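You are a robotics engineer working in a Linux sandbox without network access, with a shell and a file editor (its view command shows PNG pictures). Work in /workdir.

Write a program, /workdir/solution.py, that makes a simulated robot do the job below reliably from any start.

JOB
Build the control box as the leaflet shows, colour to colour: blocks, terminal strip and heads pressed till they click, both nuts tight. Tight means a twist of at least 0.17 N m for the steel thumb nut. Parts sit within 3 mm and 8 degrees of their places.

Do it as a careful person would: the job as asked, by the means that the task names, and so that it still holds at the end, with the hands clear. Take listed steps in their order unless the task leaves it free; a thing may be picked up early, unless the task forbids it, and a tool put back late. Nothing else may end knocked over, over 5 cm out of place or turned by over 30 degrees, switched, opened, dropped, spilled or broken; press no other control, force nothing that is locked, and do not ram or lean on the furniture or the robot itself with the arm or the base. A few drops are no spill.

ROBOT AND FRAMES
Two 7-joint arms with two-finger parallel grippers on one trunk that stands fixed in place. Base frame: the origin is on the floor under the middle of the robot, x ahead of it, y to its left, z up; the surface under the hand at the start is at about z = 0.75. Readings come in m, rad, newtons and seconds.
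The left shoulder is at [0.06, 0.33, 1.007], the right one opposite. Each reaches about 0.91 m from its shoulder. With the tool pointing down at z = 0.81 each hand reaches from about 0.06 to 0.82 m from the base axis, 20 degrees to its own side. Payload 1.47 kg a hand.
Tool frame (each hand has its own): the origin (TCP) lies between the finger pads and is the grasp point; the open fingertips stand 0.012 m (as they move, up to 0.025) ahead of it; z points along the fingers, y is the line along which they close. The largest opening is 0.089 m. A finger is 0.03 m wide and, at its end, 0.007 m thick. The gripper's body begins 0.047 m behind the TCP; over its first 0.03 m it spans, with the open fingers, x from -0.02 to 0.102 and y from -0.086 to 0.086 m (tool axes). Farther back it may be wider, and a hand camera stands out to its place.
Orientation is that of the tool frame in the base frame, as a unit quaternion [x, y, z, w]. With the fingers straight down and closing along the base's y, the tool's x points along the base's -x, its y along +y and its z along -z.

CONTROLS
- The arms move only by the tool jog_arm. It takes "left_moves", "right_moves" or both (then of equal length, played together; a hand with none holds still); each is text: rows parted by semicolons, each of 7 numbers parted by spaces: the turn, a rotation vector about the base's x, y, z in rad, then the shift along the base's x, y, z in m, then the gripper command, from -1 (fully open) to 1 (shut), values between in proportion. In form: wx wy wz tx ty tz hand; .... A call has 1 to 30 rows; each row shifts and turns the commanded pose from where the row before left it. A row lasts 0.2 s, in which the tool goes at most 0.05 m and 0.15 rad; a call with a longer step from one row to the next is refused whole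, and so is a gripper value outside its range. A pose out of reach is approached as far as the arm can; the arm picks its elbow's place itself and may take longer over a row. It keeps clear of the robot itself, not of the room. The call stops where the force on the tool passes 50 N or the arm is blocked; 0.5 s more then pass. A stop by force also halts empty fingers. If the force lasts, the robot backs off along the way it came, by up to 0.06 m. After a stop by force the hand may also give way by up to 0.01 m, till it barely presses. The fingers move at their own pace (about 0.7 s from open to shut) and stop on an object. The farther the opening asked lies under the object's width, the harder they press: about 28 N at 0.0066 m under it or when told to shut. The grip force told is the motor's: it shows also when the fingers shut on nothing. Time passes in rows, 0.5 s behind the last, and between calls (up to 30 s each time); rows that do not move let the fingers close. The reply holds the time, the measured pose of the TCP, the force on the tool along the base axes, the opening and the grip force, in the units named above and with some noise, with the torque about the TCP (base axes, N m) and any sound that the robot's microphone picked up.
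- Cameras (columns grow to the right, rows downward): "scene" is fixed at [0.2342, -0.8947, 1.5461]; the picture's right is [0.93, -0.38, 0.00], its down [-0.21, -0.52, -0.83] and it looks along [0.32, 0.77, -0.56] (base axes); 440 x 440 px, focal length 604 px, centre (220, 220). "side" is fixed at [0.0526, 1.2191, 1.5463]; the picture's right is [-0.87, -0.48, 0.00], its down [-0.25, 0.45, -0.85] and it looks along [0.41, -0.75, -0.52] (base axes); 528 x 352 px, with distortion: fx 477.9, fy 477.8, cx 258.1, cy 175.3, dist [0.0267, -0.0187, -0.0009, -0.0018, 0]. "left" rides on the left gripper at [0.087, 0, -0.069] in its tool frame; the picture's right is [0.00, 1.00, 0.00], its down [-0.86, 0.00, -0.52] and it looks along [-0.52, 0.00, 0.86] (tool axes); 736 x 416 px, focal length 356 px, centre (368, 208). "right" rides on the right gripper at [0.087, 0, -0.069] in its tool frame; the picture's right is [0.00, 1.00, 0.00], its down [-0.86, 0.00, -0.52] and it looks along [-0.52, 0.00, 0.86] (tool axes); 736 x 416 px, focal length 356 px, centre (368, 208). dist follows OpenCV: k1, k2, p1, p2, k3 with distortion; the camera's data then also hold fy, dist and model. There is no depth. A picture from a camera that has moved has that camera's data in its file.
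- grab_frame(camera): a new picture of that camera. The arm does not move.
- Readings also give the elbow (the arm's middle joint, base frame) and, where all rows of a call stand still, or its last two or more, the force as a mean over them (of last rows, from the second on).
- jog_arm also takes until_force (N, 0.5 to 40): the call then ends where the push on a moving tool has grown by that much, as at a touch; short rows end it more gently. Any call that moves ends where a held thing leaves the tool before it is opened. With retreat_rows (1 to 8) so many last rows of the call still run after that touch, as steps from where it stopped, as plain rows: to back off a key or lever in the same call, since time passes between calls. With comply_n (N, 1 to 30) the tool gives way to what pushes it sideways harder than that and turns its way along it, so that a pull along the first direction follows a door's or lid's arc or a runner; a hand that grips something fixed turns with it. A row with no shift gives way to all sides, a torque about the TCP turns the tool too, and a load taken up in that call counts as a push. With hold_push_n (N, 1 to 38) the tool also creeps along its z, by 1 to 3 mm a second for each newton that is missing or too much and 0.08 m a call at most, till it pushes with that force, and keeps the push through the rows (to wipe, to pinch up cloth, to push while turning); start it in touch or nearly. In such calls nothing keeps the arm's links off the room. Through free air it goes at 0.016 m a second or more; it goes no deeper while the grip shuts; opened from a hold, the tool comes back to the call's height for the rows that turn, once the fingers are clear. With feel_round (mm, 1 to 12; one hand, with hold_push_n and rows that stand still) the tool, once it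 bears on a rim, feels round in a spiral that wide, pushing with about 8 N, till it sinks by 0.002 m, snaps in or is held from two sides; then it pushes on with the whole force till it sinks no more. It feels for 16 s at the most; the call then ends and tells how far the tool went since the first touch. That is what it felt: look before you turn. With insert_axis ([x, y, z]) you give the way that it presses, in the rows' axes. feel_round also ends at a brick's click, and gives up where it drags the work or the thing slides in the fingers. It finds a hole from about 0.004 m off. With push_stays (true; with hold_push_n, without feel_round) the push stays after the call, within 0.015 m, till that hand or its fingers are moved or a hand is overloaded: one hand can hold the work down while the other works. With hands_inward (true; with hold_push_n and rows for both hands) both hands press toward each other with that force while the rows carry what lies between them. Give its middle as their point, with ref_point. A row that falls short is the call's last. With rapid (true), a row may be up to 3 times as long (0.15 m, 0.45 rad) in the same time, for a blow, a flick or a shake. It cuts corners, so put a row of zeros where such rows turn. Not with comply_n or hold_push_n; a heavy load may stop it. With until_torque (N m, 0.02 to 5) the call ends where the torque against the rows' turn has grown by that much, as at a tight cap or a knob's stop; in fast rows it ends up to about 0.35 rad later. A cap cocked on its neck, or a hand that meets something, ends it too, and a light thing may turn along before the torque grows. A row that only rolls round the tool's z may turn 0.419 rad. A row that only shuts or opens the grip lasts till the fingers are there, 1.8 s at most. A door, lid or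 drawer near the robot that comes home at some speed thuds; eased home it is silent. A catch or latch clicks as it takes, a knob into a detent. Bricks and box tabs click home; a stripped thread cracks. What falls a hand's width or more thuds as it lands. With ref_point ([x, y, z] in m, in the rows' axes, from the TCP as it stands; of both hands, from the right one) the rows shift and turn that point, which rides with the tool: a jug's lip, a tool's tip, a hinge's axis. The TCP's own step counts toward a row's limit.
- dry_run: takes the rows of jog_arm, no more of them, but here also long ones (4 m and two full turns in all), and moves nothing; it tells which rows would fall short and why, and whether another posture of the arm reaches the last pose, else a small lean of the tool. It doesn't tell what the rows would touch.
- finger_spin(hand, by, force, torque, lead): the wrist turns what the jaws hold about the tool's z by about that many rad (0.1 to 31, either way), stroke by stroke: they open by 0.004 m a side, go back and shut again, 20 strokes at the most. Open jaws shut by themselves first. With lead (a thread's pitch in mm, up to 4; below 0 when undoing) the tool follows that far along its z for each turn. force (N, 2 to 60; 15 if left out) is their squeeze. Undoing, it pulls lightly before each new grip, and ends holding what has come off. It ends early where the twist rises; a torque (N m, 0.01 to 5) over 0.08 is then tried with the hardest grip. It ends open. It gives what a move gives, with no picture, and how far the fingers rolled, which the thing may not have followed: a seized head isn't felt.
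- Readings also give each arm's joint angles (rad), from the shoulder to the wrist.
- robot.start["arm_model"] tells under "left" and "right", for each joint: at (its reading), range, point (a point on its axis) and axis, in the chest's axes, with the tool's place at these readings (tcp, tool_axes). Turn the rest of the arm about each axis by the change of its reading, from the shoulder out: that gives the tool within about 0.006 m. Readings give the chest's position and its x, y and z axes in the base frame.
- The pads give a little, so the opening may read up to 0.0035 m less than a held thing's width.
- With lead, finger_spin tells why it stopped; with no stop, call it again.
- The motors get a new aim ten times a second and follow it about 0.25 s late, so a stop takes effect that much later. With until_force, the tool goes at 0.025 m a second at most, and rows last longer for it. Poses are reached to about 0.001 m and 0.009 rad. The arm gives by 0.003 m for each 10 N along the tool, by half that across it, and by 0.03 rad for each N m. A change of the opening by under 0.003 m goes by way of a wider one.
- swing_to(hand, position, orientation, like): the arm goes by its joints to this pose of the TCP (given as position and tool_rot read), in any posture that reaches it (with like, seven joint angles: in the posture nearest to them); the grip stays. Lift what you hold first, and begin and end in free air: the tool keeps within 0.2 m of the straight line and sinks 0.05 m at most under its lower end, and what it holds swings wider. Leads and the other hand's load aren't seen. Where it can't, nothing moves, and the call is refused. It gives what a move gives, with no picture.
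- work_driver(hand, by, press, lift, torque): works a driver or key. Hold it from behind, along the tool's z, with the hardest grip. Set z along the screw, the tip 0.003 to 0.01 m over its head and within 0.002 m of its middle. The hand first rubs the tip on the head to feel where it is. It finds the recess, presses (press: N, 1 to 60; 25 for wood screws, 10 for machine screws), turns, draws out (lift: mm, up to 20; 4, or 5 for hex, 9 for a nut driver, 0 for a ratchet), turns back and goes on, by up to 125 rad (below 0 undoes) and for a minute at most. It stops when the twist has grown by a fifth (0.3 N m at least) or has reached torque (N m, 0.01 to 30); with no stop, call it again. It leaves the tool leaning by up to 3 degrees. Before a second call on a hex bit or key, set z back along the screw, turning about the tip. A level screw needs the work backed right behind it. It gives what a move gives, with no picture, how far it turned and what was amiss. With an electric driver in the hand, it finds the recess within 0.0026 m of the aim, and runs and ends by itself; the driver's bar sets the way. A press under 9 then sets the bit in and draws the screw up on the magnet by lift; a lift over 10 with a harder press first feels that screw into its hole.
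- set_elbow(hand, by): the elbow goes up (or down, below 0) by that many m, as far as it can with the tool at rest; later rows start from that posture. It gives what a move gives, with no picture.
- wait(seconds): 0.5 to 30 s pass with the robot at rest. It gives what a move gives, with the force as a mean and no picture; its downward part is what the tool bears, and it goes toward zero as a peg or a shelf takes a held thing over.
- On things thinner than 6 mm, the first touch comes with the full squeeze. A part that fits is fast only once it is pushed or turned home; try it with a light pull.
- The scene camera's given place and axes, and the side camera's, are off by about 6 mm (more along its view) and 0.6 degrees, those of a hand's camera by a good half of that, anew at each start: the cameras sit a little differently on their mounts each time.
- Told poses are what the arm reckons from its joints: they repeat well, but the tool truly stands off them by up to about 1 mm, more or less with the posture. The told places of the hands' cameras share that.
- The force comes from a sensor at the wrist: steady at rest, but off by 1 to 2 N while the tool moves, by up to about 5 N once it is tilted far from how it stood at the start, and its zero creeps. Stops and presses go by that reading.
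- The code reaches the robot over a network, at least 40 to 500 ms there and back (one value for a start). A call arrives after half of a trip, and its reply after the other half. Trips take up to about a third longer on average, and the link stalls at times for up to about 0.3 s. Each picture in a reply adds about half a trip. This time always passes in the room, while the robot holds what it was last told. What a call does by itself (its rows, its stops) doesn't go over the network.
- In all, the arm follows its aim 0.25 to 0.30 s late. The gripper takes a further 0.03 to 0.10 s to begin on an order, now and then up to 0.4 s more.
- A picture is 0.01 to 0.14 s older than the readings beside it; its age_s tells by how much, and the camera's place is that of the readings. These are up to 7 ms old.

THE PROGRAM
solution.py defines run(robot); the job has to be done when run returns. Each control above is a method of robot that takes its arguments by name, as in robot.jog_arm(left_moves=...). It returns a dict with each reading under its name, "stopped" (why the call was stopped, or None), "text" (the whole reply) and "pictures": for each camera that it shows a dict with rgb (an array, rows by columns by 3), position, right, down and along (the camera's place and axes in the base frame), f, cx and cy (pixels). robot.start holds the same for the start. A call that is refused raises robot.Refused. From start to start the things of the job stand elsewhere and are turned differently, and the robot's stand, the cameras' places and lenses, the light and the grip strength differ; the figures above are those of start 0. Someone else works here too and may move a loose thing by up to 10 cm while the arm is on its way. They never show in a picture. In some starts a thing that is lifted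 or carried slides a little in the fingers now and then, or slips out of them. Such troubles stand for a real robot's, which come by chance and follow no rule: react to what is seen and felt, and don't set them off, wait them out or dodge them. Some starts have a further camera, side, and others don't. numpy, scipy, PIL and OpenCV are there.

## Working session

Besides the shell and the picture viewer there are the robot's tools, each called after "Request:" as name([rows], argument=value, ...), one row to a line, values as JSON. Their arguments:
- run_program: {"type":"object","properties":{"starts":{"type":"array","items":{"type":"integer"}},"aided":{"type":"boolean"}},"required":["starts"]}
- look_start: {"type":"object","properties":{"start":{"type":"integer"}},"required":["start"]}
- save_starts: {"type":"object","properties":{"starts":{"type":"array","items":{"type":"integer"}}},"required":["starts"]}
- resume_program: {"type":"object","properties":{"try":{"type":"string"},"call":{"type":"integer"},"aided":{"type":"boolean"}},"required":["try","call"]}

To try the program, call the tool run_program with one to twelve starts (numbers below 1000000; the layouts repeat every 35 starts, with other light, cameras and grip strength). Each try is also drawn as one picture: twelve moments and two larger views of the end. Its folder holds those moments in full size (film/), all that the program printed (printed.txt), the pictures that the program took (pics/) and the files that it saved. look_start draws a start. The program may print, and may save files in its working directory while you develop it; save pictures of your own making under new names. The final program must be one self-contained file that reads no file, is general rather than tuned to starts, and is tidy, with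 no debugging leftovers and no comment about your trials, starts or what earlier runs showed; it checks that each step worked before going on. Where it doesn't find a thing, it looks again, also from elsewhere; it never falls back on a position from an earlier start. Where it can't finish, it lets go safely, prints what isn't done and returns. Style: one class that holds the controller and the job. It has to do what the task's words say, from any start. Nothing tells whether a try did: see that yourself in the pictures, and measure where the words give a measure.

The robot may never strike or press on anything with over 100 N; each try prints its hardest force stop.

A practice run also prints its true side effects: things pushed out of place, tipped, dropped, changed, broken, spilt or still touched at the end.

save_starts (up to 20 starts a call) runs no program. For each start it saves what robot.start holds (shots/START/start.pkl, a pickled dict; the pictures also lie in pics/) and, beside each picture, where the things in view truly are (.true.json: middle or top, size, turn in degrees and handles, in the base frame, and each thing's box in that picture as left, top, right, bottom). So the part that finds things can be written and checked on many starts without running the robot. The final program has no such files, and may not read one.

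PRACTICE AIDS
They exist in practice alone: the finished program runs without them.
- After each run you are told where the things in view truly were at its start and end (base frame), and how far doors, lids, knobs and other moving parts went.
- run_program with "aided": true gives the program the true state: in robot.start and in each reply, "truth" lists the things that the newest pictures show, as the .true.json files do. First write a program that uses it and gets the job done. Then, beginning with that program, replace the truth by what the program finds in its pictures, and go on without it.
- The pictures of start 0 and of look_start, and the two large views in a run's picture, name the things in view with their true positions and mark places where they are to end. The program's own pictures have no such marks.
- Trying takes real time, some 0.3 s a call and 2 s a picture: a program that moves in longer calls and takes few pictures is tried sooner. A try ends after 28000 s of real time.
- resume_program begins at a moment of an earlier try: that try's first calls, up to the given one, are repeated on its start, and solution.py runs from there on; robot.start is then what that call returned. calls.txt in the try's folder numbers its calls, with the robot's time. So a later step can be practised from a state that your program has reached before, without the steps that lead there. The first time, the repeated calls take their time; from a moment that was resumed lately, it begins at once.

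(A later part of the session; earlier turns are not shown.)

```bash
    def strays(self, view, thing, within, rests=RESTS[:1], spread=STANDING):
        """Sightings of a part's kind on the mat where no other part is known to be."""
        others = [other for other in self.standing(thing) if other.seat is None or thing is not self.anchor]
        on_mat = CELLS[self.mat][:, :2]
        return [fit for fit in sightings(view, thing.kind, [(o.kind.mesh, o.pose) for o in others], rests, spread)
                if apart(fit.pose, thing.pose) < within and not any(overlapping(fit, other) for other in others)
                and abs(on_mat - fit.pose[:2, 3]).max(1).min() < CELL]

    def locate(self, view, thing):
        """Measures a part where it was, else looks for it nearby; tells whether it was seen."""
        height = TABLE + (0 if thing.seat is None else thing.seat[2, 3])
        plain = tilt(thing.pose) < 0.08 and abs(thing.pose[2, 3] - height) < 0.004
        fit = fit_pose(view, thing.kind, level(thing.pose, height) if plain else thing.pose,
                       self.bodies(view, thing), STANDING if plain else FREE)
        if fit.support < 0.7:
            moved = [other for other in self.strays(view, thing, 0.16, [shift(z=height - TABLE)]) if other.seen > 30]
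            fit = max([fit] + [other for other in moved if other.support > 0.62], key=lambda fit: fit.support)
        if fit.support > SEEN_WELL:
            self.set_pose(thing, fit.pose)
        return fit.support > SEEN_WELL

    def check_surroundings(self, target):
        """Looks at a part and its neighbours; tells whether all of them are still where they were."""
        view = self.look()
        near = [thing for thing in self.standing(target)
                if (thing.seat is None or thing is self.anchor) and apart(thing.pose, view.tool) < 0.25]
        before = [(thing, thing.pose) for thing in near + [target] if thing]
        if self.held:
            self.measure_grip(view)
        if target and not self.locate(view, target):
            target.lost = True
            raise RuntimeError(f"the {target.kind.name} is not where it was")
        for thing in near:
            self.locate(view, thing)
        return all(apart(thing.pose, pose) < 0.007 for thing, pose in before)

    def search(self, thing):
        """Looks from several places for a part that was moved or has fallen."""
        rests = RESTS[:1 if thing.kind.high[0] > 0.1 else {ROUND: 3, 2: 4, 1: 6}[thing.kind.ways]]
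        if thing is self.anchor:
            rests = [shift(z=thing.seat[2, 3])]
        self.use(min(HANDS, key=lambda hand: np.linalg.norm(SHOULDERS[hand] - thing.pose[:3, 3])))
        for dx, dy, height in ((0, 0, 0.14), (0, 0, 0.3), (-0.1, 0, 0.2), (0, 0.12, 0.2), (0, -0.12, 0.2), (0.1, 0, 0.3)):
            spot = np.clip(thing.pose[:2, 3] + (dx - 0.07, dy), (0.3, -0.6), (0.7, 0.6))
            self.openings[self.hand] = OPEN
            self.travel(tool_at((*spot, TABLE + height), 0, 0.4))
            view = self.look()
            fit = max(self.strays(view, thing, 1.0, rests), key=lambda fit: fit.support, default=None)
            if fit and fit.support > 0.65:
                return self.set_pose(thing, fit.pose)
        raise RuntimeError(f"the {thing.kind.name} is nowhere to be seen")

    def measure_grip(self, view):
        """Measures how the held part sits in the fingers."""
        def fit(guess, spread, reaches):
            return fit_pose(view, self.held.kind, guess, others, np.array(spread), reaches, view.tool[:3, :3])

        others, expected = self.bodies(view, self.held), view.tool @ self.grip
        firm = fit(expected, (0.004, 0.01, 0.01, 0.003, 0.0004, 0.0002), (10, 5, 3, 2))
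        slid = fit(expected, (0.004, 0.15, 0.01, 0.006, 0.0004, 0.005), (28, 20, 12, 6, 3, 2))
        best = slid if slid.support > firm.support + 0.05 else firm
        if best.support < 0.4:
            raise RuntimeError(f"the {self.held.kind.name} does not sit as it was gripped")
        self.grip = inverse(view.tool) @ best.pose

    def vantage(self, tool, seat):
        """A pose near the tool pose from which the held part leaves enough of the box in sight."""
        def cost(pose):
            if effort(self.hand, pose) == np.inf or self.room_for(pose) < 0.008:
                return np.inf
            view = Record(**{**vars(self.last_view), "tool": pose, "pose": pose @ self.mounts[self.hand]})
            bodies = [(self.anchor.kind.mesh, self.anchor.pose), (finger_mesh(self.gap), pose)] + self.bodies(view, self.anchor)
            far_end = carry(self.box @ seat, (self.held.kind.high[0], 0, 0))
            return doubt(view, bodies, far_end) + 0.002 * apart(pose, tool)

        offsets = (0, 0), (-0.04, 0), (-0.09, 0), (0, 0.04), (0, -0.04), (0, 0.08), (0, -0.08)
        return min((self.overhead(shift(*(tool[:2, :2] @ offset)) @ tool) for offset in offsets), key=cost)

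    # ------------------------------------------------------------ planning

    def hindrance(self, hand, tool, gap, thing):
        """The cost of what crowds the hand at a pose, and a loose part that is in its way, if any."""
        if underside(tool, gap)[1:].min() < TABLE + 0.004 or reach_left(hand, raised(tool, 0.06)) < 0:
            return np.inf, None
        points = self.furniture[np.linalg.norm(self.furniture - tool[:3, 3], axis=1) < 0.35]
        room = clearances(hand, tool, gap, points).min(initial=1)
        cost, blocker = np.inf if room < 0.006 else 2 * max(0, 1 - room / 0.03), None
        for other in self.standing(thing):
            if cost < np.inf and apart(other.pose, tool) < other.kind.high[0] + 0.13 + 0.2 * lean_of(tool):
                room = clearances(hand, tool, gap, carry(other.pose, other.kind.cloud)).min()
                cost += (1.5 if other.seat is None or thing.seat is None else 0.6) * np.clip(1 - room / 0.01, 0, 1) ** 2
                if other.seat is not None and room < 0:
                    cost = np.inf
                elif other.seat is None and room < 1.5 * MM:
                    cost, blocker = cost + 5 + 40 * other.kind.high[0], other
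        return cost, blocker

    def plan_release(self, hand, thing, grip, width, goals, known):
        """The best of the goals at which a hand can let go of a part that it holds in this way."""
        options = []
        for goal in goals:
            tool = goal.pose @ inverse(grip)
            if lean_of(tool) <= goal.most_lean and abs(tool[2, 1]) < 0.2:
                options.append((goal.cost + 1.5 * effort(hand, tool), tool, goal))
        best = Record(cost=np.inf)
        for least, tool, goal in sorted(options, key=lambda option: option[0]):
            if least >= best.cost:
                break
            key = hand, tuple(tool.round(3).ravel())
            if key not in known:
                known[key] = self.hindrance(hand, tool, width + RELEASE, thing)
            if least + known[key][0] < best.cost:
                best = Record(cost=least + known[key][0], blocker=known[key][1], goal=goal.pose)
        return best

    def plan(self, thing, goals):
        """The hand and the grasp that bring a part most easily to one of the goals."""
        options = [(effort(hand, grasp.tool) + 0.1 * (hand != self.hand), hand, grasp)
                   for grasp in grasps_of(thing) for hand in HANDS]
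        best, known = Record(cost=np.inf), {}
        for least, hand, grasp in sorted(options, key=lambda option: option[0]):
            if least >= best.cost:
                break
            grip = inverse(grasp.tool) @ thing.pose
            release = self.plan_release(hand, thing, grip, grasp.width, goals, known)
            for margin, extra in ((0.014, 0), (0.006, 0.5)):
                if least + release.cost + extra < best.cost:
                    cost, blocker = self.hindrance(hand, grasp.tool, grasp.width + margin, thing)
                    if least + release.cost + extra + cost < best.cost:
                        best = Record(cost=least + release.cost + extra + cost, thing=thing, hand=hand, grip=grip,
                                      width=grasp.width, opening=grasp.width + margin, goal=release.goal,
                                      blocker=blocker or release.blocker)
        return best

    def seat_goals(self, kind, seat):
        """The poses in which a part is let go on the box. A nut is spun about the tool's own axis."""
        return [Record(pose=raised(self.box @ seat @ turn(z=2 * np.pi * way / kind.ways), kind.short), cost=0,
                       most_lean=0.05 if kind is NUT else 0.33) for way in range(kind.ways)]

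    def hands_for(self, kind, seat):
        """The hands that can put a part on its seat with the tool upright."""
        part = Record(kind=kind, pose=np.eye(4), seat=seat)
        grasp = [grasp for grasp in grasps_of(part) if lean_of(grasp.tool) < 0.01][-1]
        goals = self.seat_goals(kind, seat)
        if kind is NUT and any(clearances(HANDS[0], goal.pose @ grasp.tool, 0.04, self.furniture).min() < 0.008 for goal in goals):
            return []
        return [hand for hand in HANDS if reach_left(hand, raised(goals[0].pose @ grasp.tool, 0.06)) > 0.004
                and self.plan_release(hand, part, inverse(grasp.tool), grasp.width, goals, {}).cost < np.inf]

    def free_room(self, thing):
        """For each cell, how far it is from the edge of the mat and from all but this part."""
        others = [distance_from(other.kind, other.pose) for other in self.standing(thing)]
        if thing is not self.anchor:
            others.append(distance_from(GLAND, self.box @ shift(0.14)))
        return np.min(others + [ndimage.distance_transform_edt(self.mat) * CELL - 0.01], axis=0)

    def bench_goals(self, thing, turns, costs_at):
        """Free places for a part on the bench; costs_at adds a cost for each cell at a given turn."""
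        room, goals = self.free_room(thing), []
        for way in turns:
            way = raised(way, TABLE - carry(way, thing.kind.hull)[:, 2].min())
            points, radius = spine(thing.kind, way)
            spare = np.min([ndimage.shift(room, -point / CELL, order=0) for point in points], axis=0) - radius
            cost = np.where(spare > 0.006, 3 * np.clip(1 - spare / 0.04, 0, 1) ** 2, np.inf) + costs_at(way)
            for hand in HANDS:
                distance = np.linalg.norm((CELLS - SHOULDERS[hand])[..., :2], axis=2)
                for low, high in ((0.25, 0.45), (0.45, 0.58), (0.58, 0.68)):
                    own = np.where((distance > low) & (distance < high), cost, np.inf)
                    if own.min() < np.inf:
                        spot = CELLS.reshape(-1, 3)[own.argmin(), :2]
                        goals.append(Record(pose=shift(*spot) @ way, cost=own.min(), most_lean=1.1))
        return goals

    def stopover_goals(self, thing):
        """Free places where a part stands upright within reach of a hand that can fit it."""
        seats = [seat for kind, seat in STEPS if kind is thing.kind and not any(t.seat is seat for t in self.things)]
        target = self.box @ seats[0]
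        distance = np.array([np.linalg.norm((CELLS - SHOULDERS[hand])[..., :2], axis=2)
                             for hand in self.hands_for(thing.kind, seats[0]) or HANDS])
        here, there = (np.linalg.norm(CELLS[..., :2] - pose[:2, 3], axis=2) for pose in (thing.pose, target))
        cost = np.where(((distance > 0.27) & (distance < 0.67)).any(0), 1.5 * here + there, np.inf)
        if thing is not self.held and tilt(thing.pose) < 0.4:
            cost[here < 0.04] = np.inf
        rests = RESTS[:1] if tilt(thing.pose) < 2.2 else [RESTS[1], RESTS[3]]
        turns = [turn(z=heading(target) + way * np.pi / 6) @ rest for way in range(12) for rest in rests]
        weight = 0.15 if thing.kind.ways == 1 else 0
        return self.bench_goals(thing, turns, lambda way: cost + weight * abs(wrap(heading(way) - heading(target))))

    def base_goals(self):
        """Places for the base where every seat is in reach, with few parts to hand over."""
        far = ndimage.distance_transform_edt(self.mat | (np.cumsum(self.mat, axis=0) <= 20)) * CELL

        def costs_at(way):
            cost = 2 * np.linalg.norm(CELLS[..., :2] - self.box[:2, 3], axis=2) + 0.3 * abs(wrap(heading(way) - heading(self.box)))
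            for x in (-0.1, 0, 0.14):
                offset = carry(way, (x, 0, 0)) * [1, 1, 0]
                distance = np.array([np.linalg.norm((CELLS + offset - SHOULDERS[hand])[..., :2], axis=2) for hand in HANDS])
                cost = cost + np.choose(((distance > 0.25) & (distance < 0.66)).sum(0), (np.inf, 0.6, 0))
                cost[ndimage.shift(far, -offset[:2] / CELL, order=0) < 0.12] = np.inf
            return cost

        return self.bench_goals(self.anchor, [turn(z=way * np.pi / 18) for way in range(36)], costs_at)

    # ------------------------------------------------------------ handling

    def pick(self, plan):
        """Takes a part as planned; tells whether it did, or found the bench changed."""
        thing = plan.thing
        self.use(plan.hand)
        self.move(self.overhead(self.tool))
        self.openings[self.hand] = plan.opening
        self.travel(thing.pose @ inverse(plan.grip))
        if not self.check_surroundings(thing):
            return False
        tool = thing.pose @ inverse(plan.grip)
        for height in (carry(thing.pose, thing.kind.hull)[:, 2].max() + 0.003 - underside(tool, plan.opening)[0], 0):
            if self.lower(raised(tool, height), 5, 4 * MM) and self.tool[2, 3] > tool[2, 3] + 1.5 * MM:
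                raise RuntimeError(f"the fingers met something on the way to the {thing.kind.name}")
        self.set_fingers(0)
        if not -0.004 < self.gap - plan.width < 0.002:
            self.set_fingers(plan.opening)
            raise RuntimeError(f"the fingers did not close on the {thing.kind.name} as expected")
        self.held, self.grip = thing, inverse(self.tool) @ thing.pose
        self.grip[1, 3] = plan.grip[1, 3]
        return True

    def release_pose(self, goals):
        release = self.plan_release(self.hand, self.held, self.grip, self.gap, goals, {})
        if release.cost == np.inf or release.blocker:
            raise RuntimeError(f"there is no way to let go of the {self.held.kind.name} as it is held")
        return release.goal

    def put_down(self, goals_now):
        """Sets the held part on a free place of the bench."""
        for _ in range(3):
            goal = self.release_pose(goals_now())
            self.travel(goal @ inverse(self.grip))
            if self.check_surroundings(None):
                break
        self.lower(raised(goal @ inverse(self.grip), 0.006), 5, 4 * MM)
        self.lower(raised(goal @ inverse(self.grip), -0.004), 2.5, MM)
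        self.let_go()

    def make_way(self, plan):
        """Carries out a plan that ends on the bench, or first moves what is in its way."""
        for _ in range(3):
            if plan.cost < np.inf and plan.blocker:
                plan = self.plan(plan.blocker, self.stopover_goals(plan.blocker))
        if plan.cost == np.inf or plan.blocker:
            raise RuntimeError("no hand can get at the part")
        if self.pick(plan):
            self.put_down(self.base_goals if plan.thing is self.anchor else lambda: self.stopover_goals(plan.thing))

    def insert(self, seat):
        """Brings the held part over its seat and lowers it in, trying again if it lands on a rim."""
        kind = self.held.kind
        for _ in range(3):
            place = inverse(self.box) @ self.release_pose(self.seat_goals(kind, seat))
            self.travel(self.vantage(self.box @ place @ inverse(self.grip), seat))
            if self.check_surroundings(self.anchor):
                break
        place = inverse(self.box) @ self.release_pose(
            [min(self.seat_goals(kind, seat), key=lambda goal: abs(goal.pose - self.box @ place).sum())])

        def aim(height):
            return raised(self.box @ place @ inverse(self.grip), height)

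        def height_left():
            return self.tool[2, 3] - aim(0)[2, 3]

        entry = kind.entry - kind.short
        self.travel(aim(entry))
        for nudge in NUDGES:
            self.move(aim(entry + 0.012))
            view = self.look()
            self.measure_grip(view)
            self.set_pose(self.anchor, fit_pose(view, self.anchor.kind, self.anchor.pose, self.bodies(view, self.anchor),
                                                KNOWN, (5, 3, 2)).pose)
            aside = shift(*(self.tool[:2, :2] @ nudge))
            for height in (0.008, 0.005, 0.003):
                self.move(aside @ aim(entry + height))
                if height < 0.008 and apart(self.tool @ self.grip, aside @ self.box @ place) < 0.3 * MM:
                    break
            for force in (3, 7):
                self.lower(raised(self.tool, -height_left() - 2 * MM), force)
                if height_left() < 2.5 * MM:
                    return
            self.move(raised(self.tool, entry + 0.006 - height_left()))
        raise RuntimeError(f"the {kind.name} does not go into its place")

    def press_home(self):
        for force in (14, 19, 24):
            if "snap" in self.reading.get("heard", ""):
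                return
            self.lower(raised(self.tool, -0.022), force, MM)
        if "snap" not in self.reading.get("heard", ""):
            raise RuntimeError(f"the {self.held.kind.name} did not click")

    def tighten(self):
        """Spins the held nut down its stud till the wrist feels the torque."""
        nut, self.held = self.held, None
        nut.pose = self.tool @ self.grip
        for _ in range(7):
            self.reading = self.robot.finger_spin(hand=self.hand, by=12, force=15, torque=NUT_TORQUE, lead=1.0)
            if self.reading["stopped"]:
                break
        stopped = self.reading["stopped"] or "it turns on and on"
        self.set_fingers(2 * NUT.high[0] + 0.01)
        if "torque asked" not in stopped:
            nut.lost = True
            raise RuntimeError(f"the nut is not tight: {stopped}")

    def confirm(self, thing, seat):
        """Checks in a picture that a part sits in its place."""
        self.move(self.overhead(self.tool))
        view = self.look()
        self.locate(view, self.anchor)
        place = self.box @ seat
        fit = fit_pose(view, thing.kind, place, self.bodies(view, thing), SEATED)
        if fit.support < 0.35:
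            thing.lost = True
            raise RuntimeError(f"the {thing.kind.name} is not to be seen in its place")
        thing.pose = fit.pose
        if np.linalg.norm((fit.pose - place)[:3, 3]) > 3 * MM or tilt(fit.pose) > np.radians(8):
            raise RuntimeError(f"the {thing.kind.name} does not sit right")

    def fit_part(self, kind, seat):
        """Makes one move toward getting a part of this kind on the seat; tells whether it is there."""
        for thing in self.things:
            if thing.lost and (thing.kind is kind or thing is self.anchor):
                self.search(thing)
        loose = [thing for thing in self.standing() if thing.seat is None]
        in_the_way = [thing for thing in loose if thing.kind is not kind
                      and overlapping(thing, Record(kind=kind, pose=self.box @ seat), 1.0)]
        parts = in_the_way or [thing for thing in loose if thing.kind is kind]
        if not parts:
            raise RuntimeError(f"no {kind.name} was found")
        plan = min((self.plan(thing, [] if in_the_way else self.seat_goals(kind, seat)) for thing in parts), key=cost_of)
        if plan.cost > 4:
            stopover = min((self.plan(thing, self.stopover_goals(thing)) for thing in parts), key=cost_of)
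            if stopover.cost + 2.5 < plan.cost or plan.cost == np.inf:
                return self.make_way(stopover)
        if plan.blocker:
            return self.make_way(plan)
        if not self.pick(plan):
            return False
        self.insert(seat)
        if kind.clicks:
            self.press_home()
        if kind is NUT:
            self.tighten()
        else:
            self.let_go()
        self.confirm(plan.thing, seat)
        plan.thing.seat = seat
        if kind is COVER:
            self.anchor = plan.thing
        return True

    def place_base(self):
        """Moves the base only if some seat on it is out of reach; tells whether all are in reach."""
        if self.anchor.lost:
            self.search(self.anchor)
        if all(self.hands_for(kind, seat) for kind, seat in STEPS):
            return True
        return self.make_way(self.plan(self.anchor, self.base_goals()))

    def empty_hand(self):
        if self.held:
            thing = self.held
            thing.pose = self.tool @ self.grip
            self.put_down(self.base_goals if thing is self.anchor else lambda: self.stopover_goals(thing))

    def persist(self, step, *arguments):
        """Repeats a step till it tells that it is done."""
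        reason = "it took too many moves"
        for _ in range(12):
            try:
                self.empty_hand()
                if step(*arguments):
                    return
            except (RuntimeError, self.robot.Refused) as setback:
                reason = setback
        raise RuntimeError(reason)

    def build(self):
        steps = list(STEPS)
        try:
            self.take_stock()
            self.persist(self.place_base)
            while steps:
                self.persist(self.fit_part, *steps[0])
                steps.pop(0)
            print("The control box is built.")
        except (RuntimeError, self.robot.Refused) as reason:
            print(f"Stopped, as {reason}. Not fitted: {', '.join(kind.name for kind, _ in steps)}.")
        try:
            if self.held:
                self.lower(raised(self.tool, TABLE - self.tool[2, 3]), 3)
                self.let_go()
            self.park()
        except (RuntimeError, self.robot.Refused) as reason:
            print(f"The hand could not be taken clear: {reason}.")


def run(robot):
    BoxBuilder(robot).build()
EOF
python - <<'EOF'
s=open('/workdir/src/e_room.py').read()
s=s.replace('''def effort(hand, tool):''','''def reach_left(hand, tool):
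    return ARM - np.linalg.norm(wrist_of(hand, tool) - SHOULDERS[hand])


def cost_of(plan):
    return plan.cost


def effort(hand, tool):''').replace("spare = ARM - np.linalg.norm(wrist_of(hand, tool) - SHOULDERS[hand])","spare = reach_left(hand, tool)")
open('/workdir/src/e_room.py','w').write(s)
s=open('/workdir/src/d_find.py').read()
s=s.replace("def overlapping(one, other):","def overlapping(one, other, share=0.75):").replace("< 0.75 * (ra + rb)","< share * (ra + rb)")
s=s.replace("FREE = ","KNOWN = np.array([0.001, 0.001, 0.003, 0.0004, 0.0004, 0.0003])\nSEATED = np.array([0.03, 0.03, 0.03, 0.0005, 0.0005, 0.003])\nFREE = ")
s=s.replace("rest = shift(z=TABLE - carry(rest, kind.hull)[:, 2].min()) @ rest","rest = raised(rest, TABLE - (kind.hull @ rest[2, :3]).min())")
open('/workdir/src/d_find.py','w').write(s)
s=open('/workdir/src/f_job.py').read()
s=s.replace("        return make_view(picture, self.tool[:3, 3], self.gap, self.mounts[self.hand])","        self.last_view = make_view(picture, self.tool[:3, 3], self.gap, self.mounts[self.hand])\n        return self.last_view").replace("self.mat = self.furniture = None","self.mat = self.furniture = self.last_view = None")
open('/workdir/src/f_job.py','w').write(s)
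EOF
cat > dev/wrap.py <<'EOF'


# ================= development wrapper =================
import pickle as _pk, time as _time, traceback as _tb, os as _os
np.set_printoptions(precision=4, suppress=True, linewidth=200)
def L(*a): open('log.txt', 'a').write(' '.join(map(str, a)) + '\n')
_KINDS = {k.name: k for k in [BASE] + [k for k, _ in STEPS]}
def _P(p): return '(%.4f %.4f %.4f y%.1f t%.1f)' % (*p[:3, 3], np.degrees(heading(p)), np.degrees(tilt(p)))
class _Robot:
    def __init__(s, r, n=0): s.r, s.start, s.Refused, s.n, s.b = r, r.start, r.Refused, n, None
    def __getattr__(s, name):
        def call(**k):
            s.n += 1; r = getattr(s.r, name)(**k); h = s.b.hand
            if name == 'grab_frame':
                c = dict(r['pictures'][k['camera']]); c['rgb'] = cv2.imencode('.png', c['rgb'])[1]
                _pk.dump(dict(cam=c, hand=h, read={a: v for a, v in s.b.reading.items() if a not in ('pictures', 'text', 'truth')}, truth=r.get('truth'), state=_state(s.b)), open('v%04d_look.pkl' % s.n, 'wb'))
                L('    #%d look' % s.n)
            elif name != 'wait':
                st = (r['stopped'] or '').replace("the force on the tool changed by as much as was asked; the commanded pose now lies on the row's line, as far along as the tool got", 'TOUCH')
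                ex = {a: v for a, v in r.items() if not (a.startswith(('left', 'right', 'chest', 'stopped')) or a in ('text', 'truth', 'pictures', 't'))}
                L('      #%d' % s.n, name[:5], h[0], k.get('until_force', ''), 't', r['t'], r[h + '_position'], 'F', r[h + '_ft_force'], 'gap', r[h + '_finger_gap'], 'q', ' '.join('%.1f' % q for q in r[h + '_joint angles']), st, ex or '')
            return r
        return call
def _idx(l, x): return next((i for i, t in enumerate(l) if t is x), None)
def _state(b):
    d = {k: v for k, v in vars(b).items() if k not in ('robot', 'reading', 'things', 'anchor', 'held', 'last_view')}
    d.update(things=[{**vars(t), 'kind': t.kind.name, 'step': _idx([s for _, s in STEPS], t.seat)} for t in b.things], anchor=_idx(b.things, b.anchor), held=_idx(b.things, b.held))
    return d
def _restore(b, d):
    vars(b).update(d); b.things = [Record(**{**t, 'kind': _KINDS[t['kind']], 'seat': t['seat'] if t['step'] is None else STEPS[t['step']][1]}) for t in d['things']]
    b.anchor = None if d['anchor'] is None else b.things[d['anchor']]; b.held = None if d['held'] is None else b.things[d['held']]
def _trace(name, before=None, after=None):
    f = getattr(BoxBuilder, name)
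    def g(s, *a, **k):
        if before: L(before(s, *a))
        try: r = f(s, *a, **k)
        except Exception as e:
            if not getattr(e, 'told', 0): L('!! SETBACK #%d in' % s.robot.n, name, repr(e)); e.told = 1
            raise
        if after: L(after(s, r, *a))
        return r
    setattr(BoxBuilder, name, g)
_fit_pose = fit_pose
def fit_pose(view, kind, guess, *a, **k):
    import sys
    r = _fit_pose(view, kind, guess, *a, **k); who = sys._getframe(1).f_code.co_name
    if who in ('fit', 'insert', 'confirm') or who == 'locate' and (apart(guess, view.tool) < .03 + kind.high[0] or r.seen > 40 and r.support < .7):
        L('    ~', who, kind.name, 'sup %.2f n %d' % (r.support, r.seen), _P(r.pose), 'd', (step_between(guess, r.pose) * 1000).round(1))
    return r
_trace('take_stock', after=lambda s, r: 'STOCK ' + '; '.join('%s %.2f %s' % (t.kind.name, t.score, t.pose[:2, 3].round(3)) for t in s.things))
_trace('fit_part', lambda s, k, seat: '== %s x%.0f  #%d t %.0f cpu %.0f' % (k.name, seat[0, 3] * 1000, s.robot.n, s.reading['t'], _time.process_time()))
_trace('pick', lambda s, p: '  pick %s %s %s cost %.2f lean %.2f open %.0f w %.0f -> %s' % (p.thing.kind.name, p.hand, _P(p.thing.pose), p.cost, lean_of(p.thing.pose @ inverse(p.grip)), p.opening * 1000, p.width * 1000, _P(p.goal)))
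_trace('put_down', lambda s, *a: '  put_down')
_trace('search', lambda s, t: '  search ' + t.kind.name + _P(t.pose), lambda s, r, t: '  found ' + _P(t.pose))
for _n in ('insert', 'place_base', 'empty_hand', 'persist', 'park'): _trace(_n)
RESUME = None
def run(robot):
    r = _Robot(robot); b = r.b = BoxBuilder(r)
    if RESUME:
        d = _pk.loads(RESUME[1]); r.n = RESUME[0]; _restore(b, d); b.take_stock = b.look; b.place_base = lambda: True
        fp = b.fit_part; b.fit_part = lambda k, seat: any(t.seat is seat for t in b.things) or fp(k, seat)
        _s = _state
        globals()['_state'] = lambda b: {k: v for k, v in _s(b).items() if not callable(v)}
    try: b.build()
    except Exception: L(_tb.format_exc()); raise
    L('END t', b.reading['t'], 'cpu', _time.process_time())
EOF
cat > mk.sh <<'EOF'
#!/bin/bash
# mk.sh [final] : build solution.py (with the dev logging wrapper unless 'final')
cd /workdir; cat src/*.py > solution.py; [ "$1" = final ] || cat dev/wrap.py >> solution.py; python -m py_compile solution.py; wc -l solution.py
EOF
chmod +x mk.sh; ./mk.sh
cat > dev/t4.py <<'EOF'
exec(open('/workdir/dev/env.py').read())
K={k.name:k for k in KINDS}
class Sim(BoxBuilder):
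    def pick(s,p):
        print('   ',p.thing.kind.name,p.hand[0],'cost %.1f lean %.2f/%.2f w %.0f+%.0f'%(p.cost,lean_of(p.thing.pose@inverse(p.grip)),lean_of(p.goal@inverse(p.grip)),p.width*1000,(p.opening-p.width)*1000),'%.1fs'%(time.time()-s.t0),end='');s.t0=time.time()
        s.p=p;s.hand=p.hand;s.set_pose(p.thing,p.goal);return True
    def put_down(s,g): print(' RELAY',s.p.goal[:2,3],round(np.degrees(heading(s.p.goal))))
    def insert(s,seat): print()
    press_home=tighten=let_go=lambda s:None
    confirm=lambda *a:None
for run in sys.argv[1:]:
    T,mat=pickle.load(open(f'/workdir/dev/{run}.pkl','rb'));print(run)
    b=Sim(Record(start={},Refused=KeyError));b.things=[Record(kind=K[n],pose=p,seat=None,lost=False) for n,p in T];b.mat=mat;b.furniture=furniture_cloud(mat)
    b.anchor=[t for t in b.things if t.kind is BASE][0];b.anchor.seat=np.eye(4);b.t0=time.time()
    try:
        for i in range(6):
            if b.place_base(): break
        for st in STEPS:
            for i in range(5):
                if b.fit_part(*st): break
    except RuntimeError as e: print('FAIL',e)
EOF
export OMP_NUM_THREADS=1 OPENBLAS_NUM_THREADS=1; python dev/t4.py 011_start{0,1,6,17,23,31} 2>&1 | grep -vE 'cost [01]\..* lean 0.00/0.00.*s$'
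```

```text
1390 solution.py
011_start0
    collar r cost 2.0 lean 0.25/0.25 w 40+14 0.4s
    collar r cost 1.6 lean 0.25/0.25 w 40+14 0.3s
    collar r cost 2.7 lean 0.45/0.45 w 40+14 1.4s RELAY [ 0.675 -0.065] -17
    plunger r cost 2.1 lean 0.25/0.25 w 14+14 1.4s
    plunger r cost 2.1 lean 0.25/0.25 w 14+14 0.7s
    pilot lamp r cost 2.1 lean 0.25/0.25 w 14+14 0.8s
011_start1
    base l cost 3.1 lean 0.00/0.00 w 58+14 1.7s RELAY [0.58 0.61] -40
    green block l cost 2.6 lean 0.25/0.25 w 28+14 0.0s
    thumb nut l cost 1.5 lean 0.25/0.25 w 24+14 0.8s RELAY [0.7   0.135] 20
    collar l cost 1.6 lean 0.25/0.25 w 40+14 0.4s
    collar r cost 0.9 lean 0.00/0.00 w 40+14 0.7s RELAY [ 0.625 -0.03 ] 20
    plunger l cost 2.0 lean 0.25/0.25 w 14+14 0.5s
    plunger r cost 2.1 lean 0.25/0.25 w 14+14 0.7s RELAY [ 0.72  -0.215] -10
    plunger r cost 0.9 lean 0.00/0.00 w 14+14 0.7s RELAY [ 0.71  -0.175] -10
    plunger r cost 0.8 lean 0.00/0.00 w 14+14 0.8s RELAY [ 0.7   -0.135] -10
    plunger r cost 0.8 lean 0.00/0.00 w 14+14 0.8s RELAY [ 0.685 -0.095] -10
    plunger l cost 2.1 lean 0.25/0.25 w 14+14 0.3s
    pilot lamp l cost 2.3 lean 0.45/0.45 w 14+14 0.7s RELAY [0.71 0.17] 20
    pilot lamp l cost 2.1 lean 0.25/0.25 w 14+14 0.5s
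    lamp lens l cost 1.3 lean 0.25/0.25 w 31+14 0.3s
011_start6
    red block l cost 1.8 lean 0.25/0.25 w 20+14 0.6s
    terminal strip l cost 3.5 lean 0.78/0.78 w 14+14 0.4s RELAY [ 0.585 -0.025] 56
    thumb nut r cost 4.4 lean 0.78/0.78 w 24+14 0.6s RELAY [ 0.59  -0.055] 26
    collar r cost 1.7 lean 0.25/0.25 w 40+14 0.2s
    plunger r cost 2.1 lean 0.25/0.25 w 14+14 1.2s
    plunger r cost 2.1 lean 0.25/0.25 w 14+14 0.3s
    pilot lamp r cost 2.1 lean 0.25/0.25 w 14+14 0.2s
    start head r cost 1.1 lean 0.25/0.25 w 31+14 0.4s
    lamp lens r cost 1.2 lean 0.25/0.25 w 31+14 0.1s
011_start17
    base l cost 1.9 lean 0.00/0.00 w 58+14 1.8s RELAY [ 0.46 -0.02] -80
    terminal strip l cost 2.1 lean 0.00/0.00 w 32+14 0.0s
    collar r cost 2.3 lean 0.25/0.25 w 40+14 0.2s
    plunger r cost 2.1 lean 0.25/0.25 w 14+14 0.9s
    plunger r cost 2.2 lean 0.45/0.45 w 14+14 0.8s RELAY [ 0.635 -0.165] 10
    plunger r cost 2.1 lean 0.25/0.25 w 14+14 0.7s
    pilot lamp r cost 2.0 lean 0.25/0.25 w 14+14 0.9s
011_start23
FAIL no hand can get at the part
011_start31
    base l cost 2.3 lean 0.00/0.00 w 58+14 2.4s RELAY [ 0.5  -0.16] -90
    cable gland l cost 2.9 lean 0.25/0.25 w 22+14 0.0s
    cover l cost 2.0 lean 0.25/0.25 w 58+14 0.0s
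    collar l cost 3.0 lean 0.62/0.62 w 40+14 2.5s RELAY [ 0.645 -0.015] -30
    collar r cost 3.4 lean 0.62/0.62 w 40+14 1.2s RELAY [ 0.725 -0.29 ] 0
    plunger r cost 2.1 lean 0.25/0.25 w 14+14 2.8s
    plunger r cost 2.1 lean 0.25/0.25 w 14+14 1.2s
    pilot lamp r cost 2.0 lean 0.25/0.25 w 14+14 0.7s
```

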